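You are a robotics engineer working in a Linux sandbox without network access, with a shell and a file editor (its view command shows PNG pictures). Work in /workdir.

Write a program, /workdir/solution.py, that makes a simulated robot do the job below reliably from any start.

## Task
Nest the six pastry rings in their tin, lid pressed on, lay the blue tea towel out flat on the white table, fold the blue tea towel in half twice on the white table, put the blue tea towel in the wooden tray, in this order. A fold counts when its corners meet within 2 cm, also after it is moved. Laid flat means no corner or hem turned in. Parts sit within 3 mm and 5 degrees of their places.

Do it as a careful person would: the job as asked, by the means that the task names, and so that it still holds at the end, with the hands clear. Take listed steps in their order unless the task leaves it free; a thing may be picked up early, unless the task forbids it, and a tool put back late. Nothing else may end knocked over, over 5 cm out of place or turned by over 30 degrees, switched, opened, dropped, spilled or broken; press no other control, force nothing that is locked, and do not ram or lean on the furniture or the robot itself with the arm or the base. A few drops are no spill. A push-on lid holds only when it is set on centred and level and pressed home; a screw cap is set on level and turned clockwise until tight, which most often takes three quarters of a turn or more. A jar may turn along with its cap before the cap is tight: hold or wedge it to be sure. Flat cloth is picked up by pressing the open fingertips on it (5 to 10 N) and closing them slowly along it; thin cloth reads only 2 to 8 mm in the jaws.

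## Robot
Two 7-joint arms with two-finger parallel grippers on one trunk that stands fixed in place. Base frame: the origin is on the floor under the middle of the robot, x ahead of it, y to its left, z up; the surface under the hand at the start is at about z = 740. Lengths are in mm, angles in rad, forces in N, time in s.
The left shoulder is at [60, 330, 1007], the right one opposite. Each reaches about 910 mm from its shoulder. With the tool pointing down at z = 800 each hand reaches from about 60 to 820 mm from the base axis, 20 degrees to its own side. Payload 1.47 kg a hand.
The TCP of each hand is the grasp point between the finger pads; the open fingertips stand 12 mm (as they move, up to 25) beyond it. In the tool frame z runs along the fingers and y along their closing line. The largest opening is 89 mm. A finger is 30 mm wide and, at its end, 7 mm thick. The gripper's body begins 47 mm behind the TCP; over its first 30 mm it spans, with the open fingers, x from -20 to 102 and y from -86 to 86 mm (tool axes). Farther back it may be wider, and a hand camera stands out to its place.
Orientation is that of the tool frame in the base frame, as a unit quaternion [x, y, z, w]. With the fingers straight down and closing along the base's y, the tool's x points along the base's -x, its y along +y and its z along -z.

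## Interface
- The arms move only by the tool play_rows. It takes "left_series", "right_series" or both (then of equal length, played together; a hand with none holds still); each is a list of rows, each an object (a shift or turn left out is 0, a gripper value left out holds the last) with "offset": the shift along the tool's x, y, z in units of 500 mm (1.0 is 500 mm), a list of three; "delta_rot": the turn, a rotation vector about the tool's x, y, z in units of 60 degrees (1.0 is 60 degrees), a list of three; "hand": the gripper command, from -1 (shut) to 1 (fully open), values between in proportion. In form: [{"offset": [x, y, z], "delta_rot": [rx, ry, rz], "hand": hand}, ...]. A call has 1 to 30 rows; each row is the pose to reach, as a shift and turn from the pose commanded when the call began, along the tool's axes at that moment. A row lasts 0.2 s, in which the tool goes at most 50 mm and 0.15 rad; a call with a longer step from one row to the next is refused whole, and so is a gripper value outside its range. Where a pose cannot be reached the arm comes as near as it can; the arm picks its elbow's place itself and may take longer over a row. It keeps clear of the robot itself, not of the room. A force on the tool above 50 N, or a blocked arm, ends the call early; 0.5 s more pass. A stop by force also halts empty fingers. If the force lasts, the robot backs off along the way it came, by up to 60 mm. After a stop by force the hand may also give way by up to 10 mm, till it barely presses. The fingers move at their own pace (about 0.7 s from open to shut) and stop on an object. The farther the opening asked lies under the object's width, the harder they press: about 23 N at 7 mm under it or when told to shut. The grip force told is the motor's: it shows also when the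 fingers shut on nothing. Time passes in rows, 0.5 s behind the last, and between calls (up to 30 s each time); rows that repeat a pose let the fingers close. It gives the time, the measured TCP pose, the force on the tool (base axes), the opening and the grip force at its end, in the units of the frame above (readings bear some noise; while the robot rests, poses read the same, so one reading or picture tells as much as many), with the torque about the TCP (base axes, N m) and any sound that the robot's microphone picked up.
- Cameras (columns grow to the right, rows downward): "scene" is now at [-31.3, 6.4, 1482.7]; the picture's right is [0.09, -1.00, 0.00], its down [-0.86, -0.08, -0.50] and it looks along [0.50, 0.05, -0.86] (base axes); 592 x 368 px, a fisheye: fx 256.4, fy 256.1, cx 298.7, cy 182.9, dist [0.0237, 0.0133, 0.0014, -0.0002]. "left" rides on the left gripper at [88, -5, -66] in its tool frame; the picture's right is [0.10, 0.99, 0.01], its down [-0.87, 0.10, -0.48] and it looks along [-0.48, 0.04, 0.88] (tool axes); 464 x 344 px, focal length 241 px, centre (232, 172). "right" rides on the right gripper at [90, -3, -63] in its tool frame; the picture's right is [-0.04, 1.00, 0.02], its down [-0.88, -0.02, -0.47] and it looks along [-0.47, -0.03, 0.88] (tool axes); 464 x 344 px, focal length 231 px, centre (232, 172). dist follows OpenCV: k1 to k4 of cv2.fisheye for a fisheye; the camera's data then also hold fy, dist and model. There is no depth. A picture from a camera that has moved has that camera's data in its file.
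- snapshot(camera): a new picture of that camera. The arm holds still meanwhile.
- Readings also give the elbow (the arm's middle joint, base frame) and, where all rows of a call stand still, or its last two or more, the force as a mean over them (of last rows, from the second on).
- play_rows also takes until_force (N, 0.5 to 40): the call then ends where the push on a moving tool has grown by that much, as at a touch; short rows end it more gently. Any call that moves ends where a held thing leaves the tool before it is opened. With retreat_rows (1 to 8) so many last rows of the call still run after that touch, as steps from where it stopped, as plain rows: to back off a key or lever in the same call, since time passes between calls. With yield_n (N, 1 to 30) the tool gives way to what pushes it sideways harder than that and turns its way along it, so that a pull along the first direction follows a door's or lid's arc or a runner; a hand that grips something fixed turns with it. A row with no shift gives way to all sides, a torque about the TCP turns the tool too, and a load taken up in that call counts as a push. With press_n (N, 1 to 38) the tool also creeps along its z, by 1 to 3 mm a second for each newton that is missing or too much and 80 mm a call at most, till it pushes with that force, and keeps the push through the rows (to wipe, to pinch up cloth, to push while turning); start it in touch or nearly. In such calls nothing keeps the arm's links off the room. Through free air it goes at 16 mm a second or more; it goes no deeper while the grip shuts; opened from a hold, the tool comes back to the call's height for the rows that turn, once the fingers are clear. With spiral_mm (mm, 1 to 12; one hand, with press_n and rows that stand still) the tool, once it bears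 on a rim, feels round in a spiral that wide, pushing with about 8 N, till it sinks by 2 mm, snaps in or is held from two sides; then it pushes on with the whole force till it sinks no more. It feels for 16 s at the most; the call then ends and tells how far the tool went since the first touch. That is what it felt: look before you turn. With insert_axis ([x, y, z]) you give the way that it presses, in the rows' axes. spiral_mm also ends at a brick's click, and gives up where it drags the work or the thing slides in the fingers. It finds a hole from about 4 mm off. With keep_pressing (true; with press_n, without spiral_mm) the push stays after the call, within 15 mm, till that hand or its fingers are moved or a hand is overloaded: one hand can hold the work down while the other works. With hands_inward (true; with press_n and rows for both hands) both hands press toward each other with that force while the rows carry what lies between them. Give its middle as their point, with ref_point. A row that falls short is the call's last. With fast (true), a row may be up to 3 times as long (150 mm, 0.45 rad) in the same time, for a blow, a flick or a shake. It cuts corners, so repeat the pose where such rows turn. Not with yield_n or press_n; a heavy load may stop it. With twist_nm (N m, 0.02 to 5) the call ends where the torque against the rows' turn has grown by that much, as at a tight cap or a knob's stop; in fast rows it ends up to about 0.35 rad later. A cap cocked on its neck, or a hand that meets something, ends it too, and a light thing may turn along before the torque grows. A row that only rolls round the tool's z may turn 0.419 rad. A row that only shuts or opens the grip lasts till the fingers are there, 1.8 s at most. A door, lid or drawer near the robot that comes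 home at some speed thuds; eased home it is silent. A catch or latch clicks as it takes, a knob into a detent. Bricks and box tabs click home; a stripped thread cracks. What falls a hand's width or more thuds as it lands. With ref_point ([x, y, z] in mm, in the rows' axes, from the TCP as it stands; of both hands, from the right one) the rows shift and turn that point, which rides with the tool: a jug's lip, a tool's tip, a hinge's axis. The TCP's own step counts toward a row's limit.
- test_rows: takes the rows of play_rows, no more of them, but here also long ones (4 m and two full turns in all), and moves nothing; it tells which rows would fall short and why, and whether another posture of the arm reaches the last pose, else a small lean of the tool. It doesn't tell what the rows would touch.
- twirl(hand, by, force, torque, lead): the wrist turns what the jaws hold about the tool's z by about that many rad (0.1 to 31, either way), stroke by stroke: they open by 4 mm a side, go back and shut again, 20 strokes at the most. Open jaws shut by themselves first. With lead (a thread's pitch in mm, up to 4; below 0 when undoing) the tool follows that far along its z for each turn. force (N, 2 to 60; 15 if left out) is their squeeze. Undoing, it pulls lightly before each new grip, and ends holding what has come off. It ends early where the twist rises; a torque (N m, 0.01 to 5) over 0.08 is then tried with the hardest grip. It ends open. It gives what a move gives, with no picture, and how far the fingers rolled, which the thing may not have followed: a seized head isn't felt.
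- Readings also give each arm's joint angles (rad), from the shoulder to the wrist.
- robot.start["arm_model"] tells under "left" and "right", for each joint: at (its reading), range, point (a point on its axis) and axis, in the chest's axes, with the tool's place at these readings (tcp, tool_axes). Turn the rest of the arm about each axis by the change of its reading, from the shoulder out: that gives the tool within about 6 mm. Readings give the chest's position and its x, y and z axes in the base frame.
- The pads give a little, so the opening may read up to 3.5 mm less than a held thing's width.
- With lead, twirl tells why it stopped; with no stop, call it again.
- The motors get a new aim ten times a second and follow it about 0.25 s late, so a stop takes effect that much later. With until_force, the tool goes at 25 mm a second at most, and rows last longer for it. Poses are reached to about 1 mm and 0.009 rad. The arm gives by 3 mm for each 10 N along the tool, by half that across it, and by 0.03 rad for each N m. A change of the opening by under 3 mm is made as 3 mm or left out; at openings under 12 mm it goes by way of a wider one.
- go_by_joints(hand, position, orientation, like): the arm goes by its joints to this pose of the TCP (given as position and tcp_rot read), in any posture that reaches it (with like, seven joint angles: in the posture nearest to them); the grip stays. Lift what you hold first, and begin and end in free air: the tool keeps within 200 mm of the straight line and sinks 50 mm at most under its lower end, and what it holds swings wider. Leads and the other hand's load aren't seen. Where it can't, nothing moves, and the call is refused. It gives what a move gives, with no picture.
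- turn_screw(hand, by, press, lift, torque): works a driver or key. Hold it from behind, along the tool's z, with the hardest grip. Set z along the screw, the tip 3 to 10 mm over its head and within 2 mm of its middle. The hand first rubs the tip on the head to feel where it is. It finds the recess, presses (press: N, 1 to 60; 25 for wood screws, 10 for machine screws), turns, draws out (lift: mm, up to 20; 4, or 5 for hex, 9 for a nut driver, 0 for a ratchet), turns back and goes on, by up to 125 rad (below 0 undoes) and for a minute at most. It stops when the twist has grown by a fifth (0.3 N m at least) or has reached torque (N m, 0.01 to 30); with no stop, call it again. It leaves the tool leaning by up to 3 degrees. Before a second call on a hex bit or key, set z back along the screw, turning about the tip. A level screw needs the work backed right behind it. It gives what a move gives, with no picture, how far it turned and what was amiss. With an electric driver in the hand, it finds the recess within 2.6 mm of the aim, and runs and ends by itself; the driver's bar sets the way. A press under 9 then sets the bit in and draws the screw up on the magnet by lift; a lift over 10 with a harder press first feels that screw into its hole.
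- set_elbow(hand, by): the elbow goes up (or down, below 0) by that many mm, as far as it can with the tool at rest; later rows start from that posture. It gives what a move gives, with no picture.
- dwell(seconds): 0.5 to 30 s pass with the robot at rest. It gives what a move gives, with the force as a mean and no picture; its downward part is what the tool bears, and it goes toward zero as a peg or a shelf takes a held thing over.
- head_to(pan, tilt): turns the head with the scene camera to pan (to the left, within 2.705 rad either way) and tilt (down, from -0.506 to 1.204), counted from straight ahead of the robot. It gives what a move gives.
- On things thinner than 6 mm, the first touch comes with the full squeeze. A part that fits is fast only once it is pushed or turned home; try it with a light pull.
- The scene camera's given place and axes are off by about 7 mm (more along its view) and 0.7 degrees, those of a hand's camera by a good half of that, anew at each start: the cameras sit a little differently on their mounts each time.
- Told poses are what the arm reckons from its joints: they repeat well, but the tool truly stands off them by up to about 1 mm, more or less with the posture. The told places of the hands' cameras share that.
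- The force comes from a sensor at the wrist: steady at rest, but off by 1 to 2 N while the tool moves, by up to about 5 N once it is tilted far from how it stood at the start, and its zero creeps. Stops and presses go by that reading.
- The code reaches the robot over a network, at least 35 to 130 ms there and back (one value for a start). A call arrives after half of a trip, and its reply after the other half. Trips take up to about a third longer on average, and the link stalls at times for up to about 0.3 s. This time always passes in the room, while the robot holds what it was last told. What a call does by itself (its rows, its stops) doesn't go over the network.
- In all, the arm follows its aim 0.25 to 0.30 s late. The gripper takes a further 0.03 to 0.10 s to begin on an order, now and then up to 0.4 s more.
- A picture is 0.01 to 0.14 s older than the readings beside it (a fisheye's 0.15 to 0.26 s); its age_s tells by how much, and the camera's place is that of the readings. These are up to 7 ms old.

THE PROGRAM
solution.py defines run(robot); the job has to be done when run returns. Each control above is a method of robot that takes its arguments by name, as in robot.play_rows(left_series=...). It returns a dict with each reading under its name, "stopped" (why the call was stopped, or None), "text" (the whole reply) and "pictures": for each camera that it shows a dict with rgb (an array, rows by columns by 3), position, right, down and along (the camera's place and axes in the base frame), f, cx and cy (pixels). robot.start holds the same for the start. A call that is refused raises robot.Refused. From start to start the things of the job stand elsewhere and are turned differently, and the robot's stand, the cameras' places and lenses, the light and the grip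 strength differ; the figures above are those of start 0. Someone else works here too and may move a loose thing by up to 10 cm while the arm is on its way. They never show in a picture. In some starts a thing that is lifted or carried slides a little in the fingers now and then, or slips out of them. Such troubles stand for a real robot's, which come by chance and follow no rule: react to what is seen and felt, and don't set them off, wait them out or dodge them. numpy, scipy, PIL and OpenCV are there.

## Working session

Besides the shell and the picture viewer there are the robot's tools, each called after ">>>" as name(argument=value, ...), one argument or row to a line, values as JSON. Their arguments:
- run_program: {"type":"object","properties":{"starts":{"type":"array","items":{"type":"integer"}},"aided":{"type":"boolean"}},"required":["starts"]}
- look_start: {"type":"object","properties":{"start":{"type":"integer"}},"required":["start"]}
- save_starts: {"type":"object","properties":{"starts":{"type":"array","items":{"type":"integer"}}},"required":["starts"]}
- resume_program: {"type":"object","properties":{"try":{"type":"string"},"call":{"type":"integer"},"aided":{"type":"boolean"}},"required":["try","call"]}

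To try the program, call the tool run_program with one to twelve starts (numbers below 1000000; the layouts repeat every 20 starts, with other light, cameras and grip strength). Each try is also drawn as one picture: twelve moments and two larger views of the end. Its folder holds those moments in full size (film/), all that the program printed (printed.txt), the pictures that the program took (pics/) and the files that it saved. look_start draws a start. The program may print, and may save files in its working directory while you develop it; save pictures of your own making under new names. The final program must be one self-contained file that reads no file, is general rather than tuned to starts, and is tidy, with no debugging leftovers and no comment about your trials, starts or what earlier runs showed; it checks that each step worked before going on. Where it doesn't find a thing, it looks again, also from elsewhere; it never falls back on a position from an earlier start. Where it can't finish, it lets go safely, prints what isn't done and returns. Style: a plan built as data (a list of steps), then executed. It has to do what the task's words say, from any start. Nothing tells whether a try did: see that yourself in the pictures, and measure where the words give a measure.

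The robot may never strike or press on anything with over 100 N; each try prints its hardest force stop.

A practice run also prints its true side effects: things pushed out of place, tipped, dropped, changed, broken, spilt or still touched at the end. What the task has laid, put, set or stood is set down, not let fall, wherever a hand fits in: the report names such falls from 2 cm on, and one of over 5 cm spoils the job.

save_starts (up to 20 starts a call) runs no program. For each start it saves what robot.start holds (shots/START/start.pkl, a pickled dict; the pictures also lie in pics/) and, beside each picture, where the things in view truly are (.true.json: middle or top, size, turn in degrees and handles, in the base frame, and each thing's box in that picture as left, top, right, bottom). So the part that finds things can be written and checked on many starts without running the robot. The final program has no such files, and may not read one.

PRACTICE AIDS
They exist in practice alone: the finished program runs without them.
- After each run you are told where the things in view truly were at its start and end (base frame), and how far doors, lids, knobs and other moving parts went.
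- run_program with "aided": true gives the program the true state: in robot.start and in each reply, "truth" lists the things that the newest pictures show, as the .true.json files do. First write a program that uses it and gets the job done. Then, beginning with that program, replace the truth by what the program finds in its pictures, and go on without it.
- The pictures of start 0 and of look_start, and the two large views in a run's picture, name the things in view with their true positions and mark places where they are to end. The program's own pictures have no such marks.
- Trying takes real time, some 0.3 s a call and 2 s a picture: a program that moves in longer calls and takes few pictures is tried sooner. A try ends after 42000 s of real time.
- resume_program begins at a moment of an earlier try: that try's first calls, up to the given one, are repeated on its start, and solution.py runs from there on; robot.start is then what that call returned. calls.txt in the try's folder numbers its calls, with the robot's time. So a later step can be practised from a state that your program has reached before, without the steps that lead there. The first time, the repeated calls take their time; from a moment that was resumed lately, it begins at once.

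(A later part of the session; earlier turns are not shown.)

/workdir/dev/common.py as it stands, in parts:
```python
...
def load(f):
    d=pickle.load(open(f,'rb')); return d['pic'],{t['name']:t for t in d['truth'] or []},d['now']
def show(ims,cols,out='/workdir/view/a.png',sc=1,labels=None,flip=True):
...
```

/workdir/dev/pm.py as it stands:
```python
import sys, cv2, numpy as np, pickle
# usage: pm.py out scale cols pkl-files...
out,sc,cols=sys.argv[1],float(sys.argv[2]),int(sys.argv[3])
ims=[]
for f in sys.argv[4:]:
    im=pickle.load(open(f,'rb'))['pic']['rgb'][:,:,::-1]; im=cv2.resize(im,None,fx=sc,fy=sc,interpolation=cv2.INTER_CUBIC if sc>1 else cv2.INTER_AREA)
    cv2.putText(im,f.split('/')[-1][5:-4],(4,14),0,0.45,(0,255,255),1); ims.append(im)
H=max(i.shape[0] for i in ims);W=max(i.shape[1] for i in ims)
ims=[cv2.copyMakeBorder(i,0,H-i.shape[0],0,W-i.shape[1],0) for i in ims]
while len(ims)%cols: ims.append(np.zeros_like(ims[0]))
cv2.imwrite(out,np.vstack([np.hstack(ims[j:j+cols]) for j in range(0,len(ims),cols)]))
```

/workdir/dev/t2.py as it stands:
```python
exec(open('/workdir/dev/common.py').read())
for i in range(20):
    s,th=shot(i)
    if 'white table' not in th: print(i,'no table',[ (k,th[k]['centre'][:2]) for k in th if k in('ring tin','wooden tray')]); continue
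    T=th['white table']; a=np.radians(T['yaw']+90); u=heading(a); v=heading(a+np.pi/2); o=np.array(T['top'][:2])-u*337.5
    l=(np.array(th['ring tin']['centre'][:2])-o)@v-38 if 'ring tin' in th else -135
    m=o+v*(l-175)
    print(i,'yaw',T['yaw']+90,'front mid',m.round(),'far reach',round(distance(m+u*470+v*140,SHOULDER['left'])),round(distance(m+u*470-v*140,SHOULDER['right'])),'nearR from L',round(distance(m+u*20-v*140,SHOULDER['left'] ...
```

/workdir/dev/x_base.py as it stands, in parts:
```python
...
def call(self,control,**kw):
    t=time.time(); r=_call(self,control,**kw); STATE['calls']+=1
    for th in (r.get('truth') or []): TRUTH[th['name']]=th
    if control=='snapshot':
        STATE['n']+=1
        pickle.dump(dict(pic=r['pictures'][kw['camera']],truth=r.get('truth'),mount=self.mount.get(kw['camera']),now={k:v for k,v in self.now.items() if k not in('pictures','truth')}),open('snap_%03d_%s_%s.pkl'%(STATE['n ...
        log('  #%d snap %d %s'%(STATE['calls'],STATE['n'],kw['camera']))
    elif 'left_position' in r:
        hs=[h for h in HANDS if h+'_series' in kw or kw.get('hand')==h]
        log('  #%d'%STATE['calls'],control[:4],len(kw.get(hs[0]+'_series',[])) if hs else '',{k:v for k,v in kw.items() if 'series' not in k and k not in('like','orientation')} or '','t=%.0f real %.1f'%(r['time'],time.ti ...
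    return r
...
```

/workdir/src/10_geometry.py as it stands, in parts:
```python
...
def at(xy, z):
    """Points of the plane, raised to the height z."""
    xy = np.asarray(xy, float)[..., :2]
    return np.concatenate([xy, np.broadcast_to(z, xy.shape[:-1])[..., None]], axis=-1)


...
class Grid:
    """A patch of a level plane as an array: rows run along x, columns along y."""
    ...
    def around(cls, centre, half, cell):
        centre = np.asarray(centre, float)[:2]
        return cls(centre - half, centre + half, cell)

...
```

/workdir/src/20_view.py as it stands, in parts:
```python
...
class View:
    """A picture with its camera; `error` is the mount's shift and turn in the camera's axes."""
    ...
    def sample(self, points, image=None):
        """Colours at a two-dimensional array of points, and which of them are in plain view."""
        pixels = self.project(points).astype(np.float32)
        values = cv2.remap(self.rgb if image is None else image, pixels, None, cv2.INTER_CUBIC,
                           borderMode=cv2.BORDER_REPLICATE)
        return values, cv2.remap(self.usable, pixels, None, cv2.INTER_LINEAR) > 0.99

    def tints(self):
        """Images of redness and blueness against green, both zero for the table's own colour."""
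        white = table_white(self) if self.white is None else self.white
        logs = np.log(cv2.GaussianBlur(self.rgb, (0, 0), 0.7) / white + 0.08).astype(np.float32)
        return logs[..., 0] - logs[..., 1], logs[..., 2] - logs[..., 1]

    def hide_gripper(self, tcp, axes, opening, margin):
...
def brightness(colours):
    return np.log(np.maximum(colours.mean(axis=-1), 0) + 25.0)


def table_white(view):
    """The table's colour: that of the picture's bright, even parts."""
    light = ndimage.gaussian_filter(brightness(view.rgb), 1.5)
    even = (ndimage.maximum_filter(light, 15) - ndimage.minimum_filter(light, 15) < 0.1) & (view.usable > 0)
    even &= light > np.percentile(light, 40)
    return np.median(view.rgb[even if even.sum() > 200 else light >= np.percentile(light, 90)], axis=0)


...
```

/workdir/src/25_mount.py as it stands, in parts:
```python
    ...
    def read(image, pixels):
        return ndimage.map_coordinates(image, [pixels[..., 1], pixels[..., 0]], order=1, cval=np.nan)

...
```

```bash
cd /workdir && python3 dev/pm.py view/a.png 0.72 4 runs/005_start0/snap_00[23]* runs/007_start0/snap_00[2367]* runs/007_start0/snap_009* runs/013_start0/snap_00[16]* runs/013_start0/snap_012* runs/014_start0/snap_00[167]* runs/014_start0/snap_012* runs/025_start0/snap_009* runs/024_start0/snap_004*
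```

```text
(no output)
```

View /workdir/view/a.png

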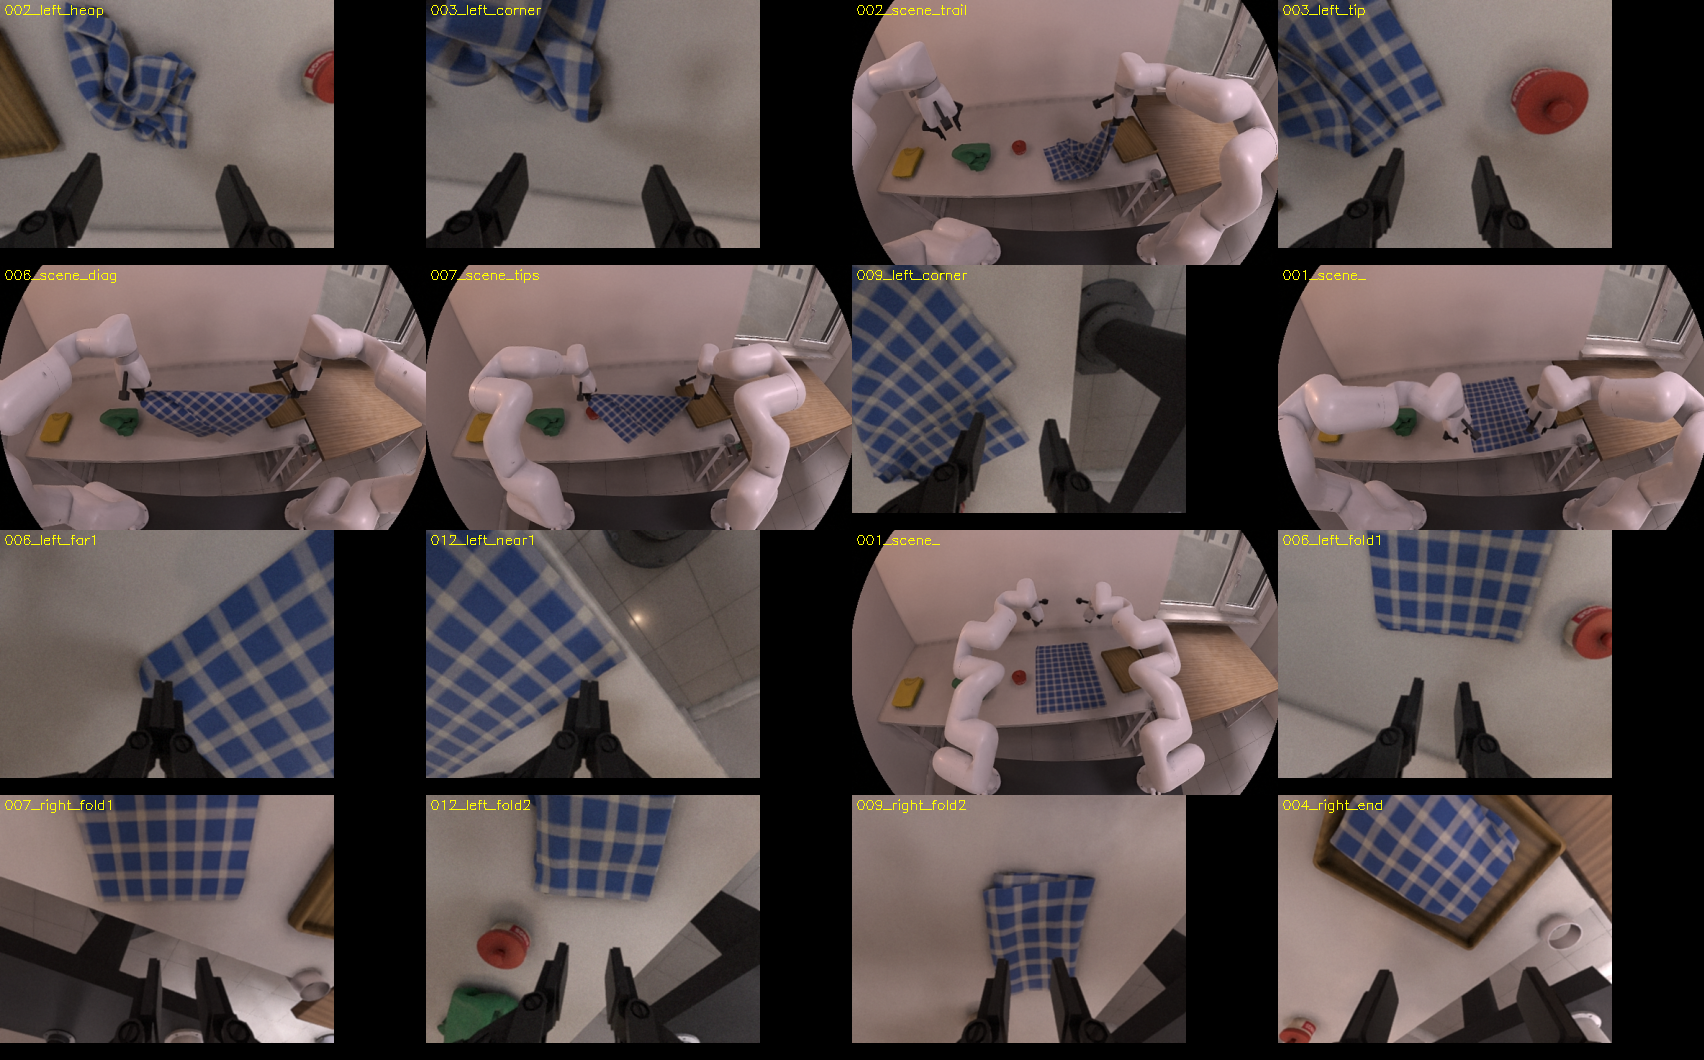

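```bash
cd /workdir && cat dev/x13.py; grep TOWEL runs/013_start0/log.txt | cut -c1-170; echo; cat dev/x4.py; grep TOWEL runs/008_start0/log.txt | cut -c1-170;  grep TOWEL runs/007_start0/log.txt | cut -c1-170; python3 dev/t2.py | cut -c1-70 | awk '{printf "%s %s %s | ",$1,$(NF-5),$(NF-4)}'
```

```text
def run(robot):
    g=begin(robot); Z=740
    c=towel('fold1')[:,:2]; log(TRUTH['blue tea towel']['corners'])
    v=unit(c[0]+c[3]-c[1]-c[2]); a=bearing(v); u=heading(a-np.pi/2)
    M=min(np.array(TRUTH['blue tea towel']['corners'])[:,:2],key=lambda p:p@(u+v))
    E={'right':(c[1]-u*14,v,near_yaw(g,'right',c[1],a+np.pi/2)),'left':(M+u*16,v,near_yaw(g,'left',M,a+np.pi/2))}
    E['right']=(E['right'][0]+v*((c[2]-c[1])@v),)+E['right'][1:]; log(E)
    g.move({'left':tips_at(M-u*90+v*60,Z+180,g.aim['left'][3]),'right':tips_at(c[1]+u*70,Z+180,g.aim['right'][3])})
    g.move({h:pose(g.aim[h],Z+170,E[h][2]) for h in E})
    I=edge_pinch2(g,E,Z,w=42); snap(g,'right','pinched'); snap(g,'left','pinched')
    T={'right':c[0]-u*14-v*36}; T['left']=I['left']+T['right']-I['right']
    def both(f,z,lean=0.0): return {h:reaching(h,I[h]+(T[h]-I[h])*f,Z+z,E[h][2],-v*lean) for h in HANDS}
    g.move(seq(both(0.2,70),both(0.5,115)),step=20); snap(g,'scene','top'); towel('top')
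    g.move(seq(both(0.77,85),both(0.95,35),both(1,14)),step=20); snap(g,'right','laid2'); log(gaps(towel('laid2')))
    g.grip(HANDS,50); g.move(seq(both(1.02,60),both(0.9,150))); snap(g,'right','fold2'); snap(g,'left','fold2'); c=towel('fold2'); log(gaps(c)); log(TRUTH['blue tea towel'])
TOWEL flat [[823, 185, 741], [869, -131, 763], [437, -231, 741], [363, 91, 744]] open 0.98 top 763.0 sides [320, 443, 330, 469] {}
TOWEL pinched [[811, 182, 741], [852, -133, 762], [445, -215, 760], [373, 75, 763]] open 0.96 top 780.0 sides [318, 415, 298, 451] {}
TOWEL hang [[316, 171, 786], [381, -142, 781], [348, -181, 1218], [316, 116, 1220]] open 0.08 top 1236.0 sides [319, 439, 298, 437] {}
TOWEL laid [[376, 138, 746], [416, -188, 741], [851, -126, 755], [824, 168, 759]] open 0.95 top 776.0 sides [328, 439, 295, 449] {}
TOWEL released [[377, 138, 746], [416, -188, 741], [879, -137, 741], [840, 181, 756]] open 0.99 top 756.0 sides [328, 465, 320, 465] {}
TOWEL far before [[377, 138, 746], [416, -188, 741], [879, -137, 741], [840, 181, 756]] open 0.99 top 756.0 sides [328, 465, 320, 465] {}
TOWEL far ironed [[379, 140, 746], [416, -188, 741], [883, -136, 741], [843, 181, 755]] open 1.0 top 755.0 sides [330, 469, 319, 465] {}
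TOWEL flat [[379, 140, 746], [416, -188, 741], [883, -136, 741], [843, 181, 755]] open 1.0 top 755.0 sides [330, 469, 319, 465] {}
TOWEL pinched [[390, 131, 767], [423, -174, 759], [867, -137, 741], [826, 182, 756]] open 0.98 top 771.0 sides [306, 445, 321, 439] {}
TOWEL released [[352, 131, 755], [400, -185, 741], [858, -135, 741], [813, 183, 756]] open 1.0 top 756.0 sides [319, 460, 321, 463] {}
TOWEL near before [[352, 131, 755], [400, -185, 741], [858, -135, 741], [813, 183, 756]] open 1.0 top 756.0 sides [319, 460, 321, 463] {}
TOWEL near ironed [[342, 125, 748], [393, -193, 741], [851, -143, 741], [805, 176, 756]] open 1.0 top 756.0 sides [322, 460, 322, 465] {}

def pinch(g,h,xy,yaw,Z,w=40,lean=(0,0),press=7,n=3):
    g.go(h,pose(xy,Z+100,yaw,lean),opening=w)
    g.go(h,pose(xy,Z+fingertip(w)+4,yaw,lean),step=25)
    g.move({h:g.aim[h]},hold=n,opening=np.linspace(w,0,n+1),press_n=press)
    log('pinched',g.opening(h),g.position(h)[2]-Z)
def tip(xy,z,yaw,lean=(0,0)):
    p=pose(xy,z,yaw,lean); p[:3]-=25*tool_axes(p)[:,2]; return p
def near_yaw(h,xy,yaw,want): return min(yaw_choices(h,xy,yaw),key=lambda y:abs(y-want))
def run(robot):
    g=begin(robot); Z=740; a=np.radians(6); u=heading(a); v=heading(a+np.pi/2); o=np.array([363,-26.])
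    def both(depth,h,turned,half=151,lean=0.0): return {k:reaching(k,o+u*depth+v*half*SIDE[k],Z+h,a+SIDE[k]*turned,u*lean) for k in HANDS}
    def seq(*ps): return {k:[p[k] for p in ps] for k in HANDS}
    g.move(seq(both(60,480,1.57),both(-40,480,1.57)),step=30,hold=3); snap(g,'scene','hang'); towel('hang')
    g.move(seq(both(-40,425,1.57),both(60,385,1.57),both(250,180,1.57),both(400,50,1.9),both(475,12,2.1,155)),step=30); snap(g,'scene','laid'); towel('laid')
    g.grip(HANDS,24); g.move(seq(both(485,40,2.36,172),both(400,150,1.57,172))); snap(g,'left','laid'); snap(g,'right','laid')
    g.move(both(20,130,0.785,160),opening=46); snap(g,'scene','flat'); snap(g,'left','near'); c=towel('flat')[:,:2]
    N={'left':c[3],'right':c[2]}; e=unit(c[0]+c[1]-c[2]-c[3]); a=bearing(e); u=heading(a); v=heading(a+np.pi/2); o=(c[2]+c[3])/2
    both.__defaults__=(160,0.0)
    P={k:pose(N[k]+21*heading(a-SIDE[k]*0.785),Z+fingertip(46)+4,a+SIDE[k]*0.785) for k in HANDS}
    g.move(P,step=30)
    g.move(dict(g.aim),hold=3,opening=np.linspace(46,0,4),press_n=7)
    g.shift(HANDS,z=30)
    g.move(seq(both(-10,150,1.2),both(-10,290,1.57),both(20,235,1.57)),step=30); snap(g,'scene','pulled'); snap(g,'left','pulled'); c=towel('pulled')[:,:2]
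    o=(c[0]+c[1])/2; v=unit(c[0]-c[1]); a=bearing(v)-np.pi/2; u=heading(a); half=distance(c[0],c[1])/2-2
    g.move(seq(both(-170,200,1.8,half),both(-100,130,2.1,half),both(-50,70,2.36,half)),step=25); snap(g,'left','before'); towel('before')
    g.move(seq(both(0,12,2.36,half)),step=15); snap(g,'left','at'); towel('at')
    g.grip(HANDS,24); g.move(seq(both(15,35,2.36,half+15),both(0,130,1.57,half+15))); snap(g,'left','fold1'); snap(g,'right','fold1'); c=towel('fold1')[:,:2]
    log(TRUTH['blue tea towel'])
TOWEL hang [[306, 125, 1219], [340, -187, 1220], [368, -190, 778], [343, 125, 768]] open 0.08 top 1234.0 sides [313, 442, 316, 452] {}
TOWEL laid [[569, 140, 744], [623, -157, 816], [377, -284, 598], [331, 19, 520]] open 0.57 top 830.0 sides [310, 352, 316, 348] {}
TOWEL flat [[355, 72, 58], [277, -195, 10], [370, -209, 1], [286, 80, 2]] open 0.21 top 58.0 sides [282, 94, 300, 89] {}
TOWEL pulled [[355, 72, 58], [277, -195, 10], [370, -209, 1], [286, 80, 2]] open 0.21 top 58.0 sides [282, 94, 300, 89] {}
TOWEL before [[355, 72, 58], [277, -195, 10], [370, -209, 1], [286, 80, 2]] open 0.21 top 58.0 sides [282, 94, 300, 89] {}
TOWEL at [[355, 72, 58], [277, -195, 10], [370, -209, 1], [286, 80, 2]] open 0.21 top 58.0 sides [282, 94, 300, 89] {}
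TOWEL fold1 [[355, 72, 58], [277, -195, 10], [370, -209, 1], [286, 80, 2]] open 0.21 top 58.0 sides [282, 94, 300, 89] {}
TOWEL hang1 [[445, 42, 1038], [494, 75, 1286], [526, 52, 860], [555, 95, 768]] open 0.13 top 1308.0 sides [254, 427, 105, 296] {}
TOWEL trail [[437, -96, 758], [520, -200, 985], [498, 34, 741], [584, 125, 751]] open 0.36 top 999.0 sides [263, 338, 125, 265] {}
TOWEL lifted [[456, -91, 756], [520, -200, 985], [498, 51, 741], [579, 111, 831]] open 0.38 top 999.0 sides [261, 350, 135, 248] {}
TOWEL diag [[388, -63, 839], [420, -286, 1045], [407, 74, 808], [419, 265, 1059]] open 0.22 top 1059.0 sides [305, 431, 315, 396] {}
TOWEL tips [[449, -63, 743], [611, -285, 835], [410, 63, 741], [609, 266, 848]] open 0.46 top 850.0 sides [289, 412, 303, 380] {}
TOWEL released [[437, -81, 742], [611, -285, 835], [412, 52, 741], [631, 128, 770]] open 0.52 top 849.0 sides [283, 402, 233, 286] {}
TOWEL lifted [[451, -82, 816], [611, -276, 837], [411, 53, 741], [642, 131, 768]] open 0.51 top 855.0 sides [252, 396, 245, 290] {}
TOWEL taut [[450, 134, 1116], [449, -184, 1115], [347, -74, 741], [542, 72, 778]] open 0.23 top 1129.0 sides [318, 402, 246, 355] {}
0 762 822 | 1 670 646 | 2 761 729 | 3 739 750 | 4 [588.0, 267.0]), | 5 849 779 | 6 773 760 | 7 776 828 | 8 680 655 | 9 727 659 | 10 809 669 | 11 729 743 | 12 856 762 | 13 752 717 | 14 787 741 | 15 661 709 | 16 729 725 | 17 709 730 | 18 673 743 | 19 744 738 | 
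```

```bash
cd /workdir && cat >> dev/common.py <<'E'
def mk(f):
    d=pickle.load(open(f,'rb')); n=d['now']; cam=f.split('snap_')[1].split('_')[1]; v=View(d['pic'],d.get('mount')); v.white=d.get('white')
    if cam!='scene': v.hide_gripper(np.array(n[cam+'_position']),Rotation.from_quat(n[cam+'_tcp_rot']).as_matrix(),n[cam+'_gripper_width'],1.5 if d.get('mount') is not None else 6)
    return v,{t['name']:t for t in d['truth'] or []},n
E
sed -i "s/mount=self.mount.get(kw\['camera'\]),/mount=self.mount.get(kw['camera']),white=self.white.get(kw['camera']),/" dev/x_base.py
cat > dev/t7.py <<'E'
exec(open('/workdir/dev/common.py').read())
A=[];B=[];C=[]
for f,k in [('runs/007_start0/snap_009_left_corner.pkl',0),('runs/014_start0/snap_007_right_fold1.pkl',1),('runs/013_start0/snap_012_left_near1.pkl',0)]+[(sorted(glob.glob(f'runs/029_start{s}/snap_01[24]_right*'))[0],2) for s in (8,11,17,6)]:
    v,T,n=mk(f); c=np.array(T['blue tea towel']['own_corners'][k]); G=Grid.around(c,110,1); r,b=v.tints(); w=table_white(v); P=at(G.xy,c[2])
    A.append(v.sample(P)[0]/w*170); B.append(v.sample(P,b-r)[0]*400+80); C.append(v.sample(P,brightness(v.rgb)-brightness(w).astype(np.float32))[0]*300+180)
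show(A+B+C,7)
E
python3 dev/t7.py
```

```text
Traceback (most recent call last):
  File "/workdir/dev/t7.py", line 3, in <module>
    for f,k in [('runs/007_start0/snap_009_left_corner.pkl',0),('runs/014_start0/snap_007_right_fold1.pkl',1),('runs/013_start0/snap_012_left_near1.pkl',0)]+[(sorted(glob.glob(f'runs/029_start{s}/snap_01[24]_right*'))[0],2) for s in (8,11,17,6)]:
                                                                                                                                                               ~~~~~~~~~~~~~~~~~~~~~~~~~~~~~~~~~~~~~~~~~~~~~~~~~~~~~~~~~~^^^
IndexError: list index out of range
```

View /workdir/view/a.png

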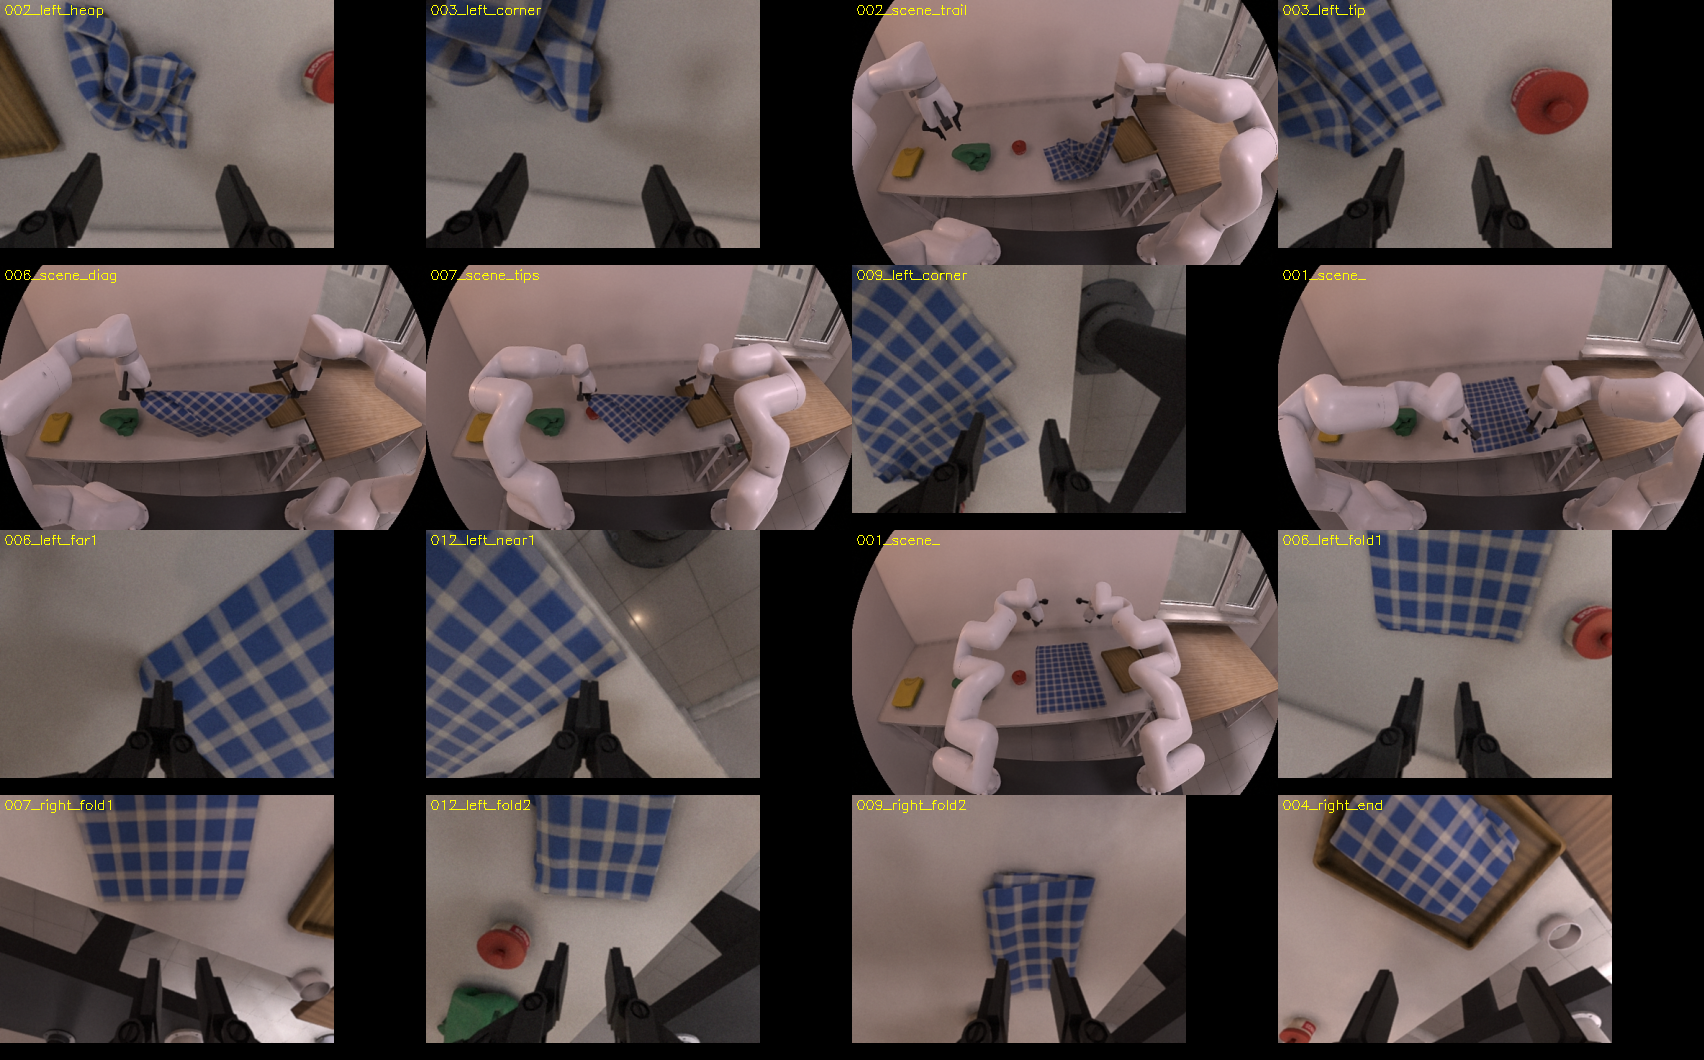

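```bash
cd /workdir && rm view/a.png; sed -i "s/snap_01\[24\]_right\*'))\[0\]/snap_*_right_.pkl'))[3]/" dev/t7.py && python3 dev/t7.py
```

```text
(no output)
```

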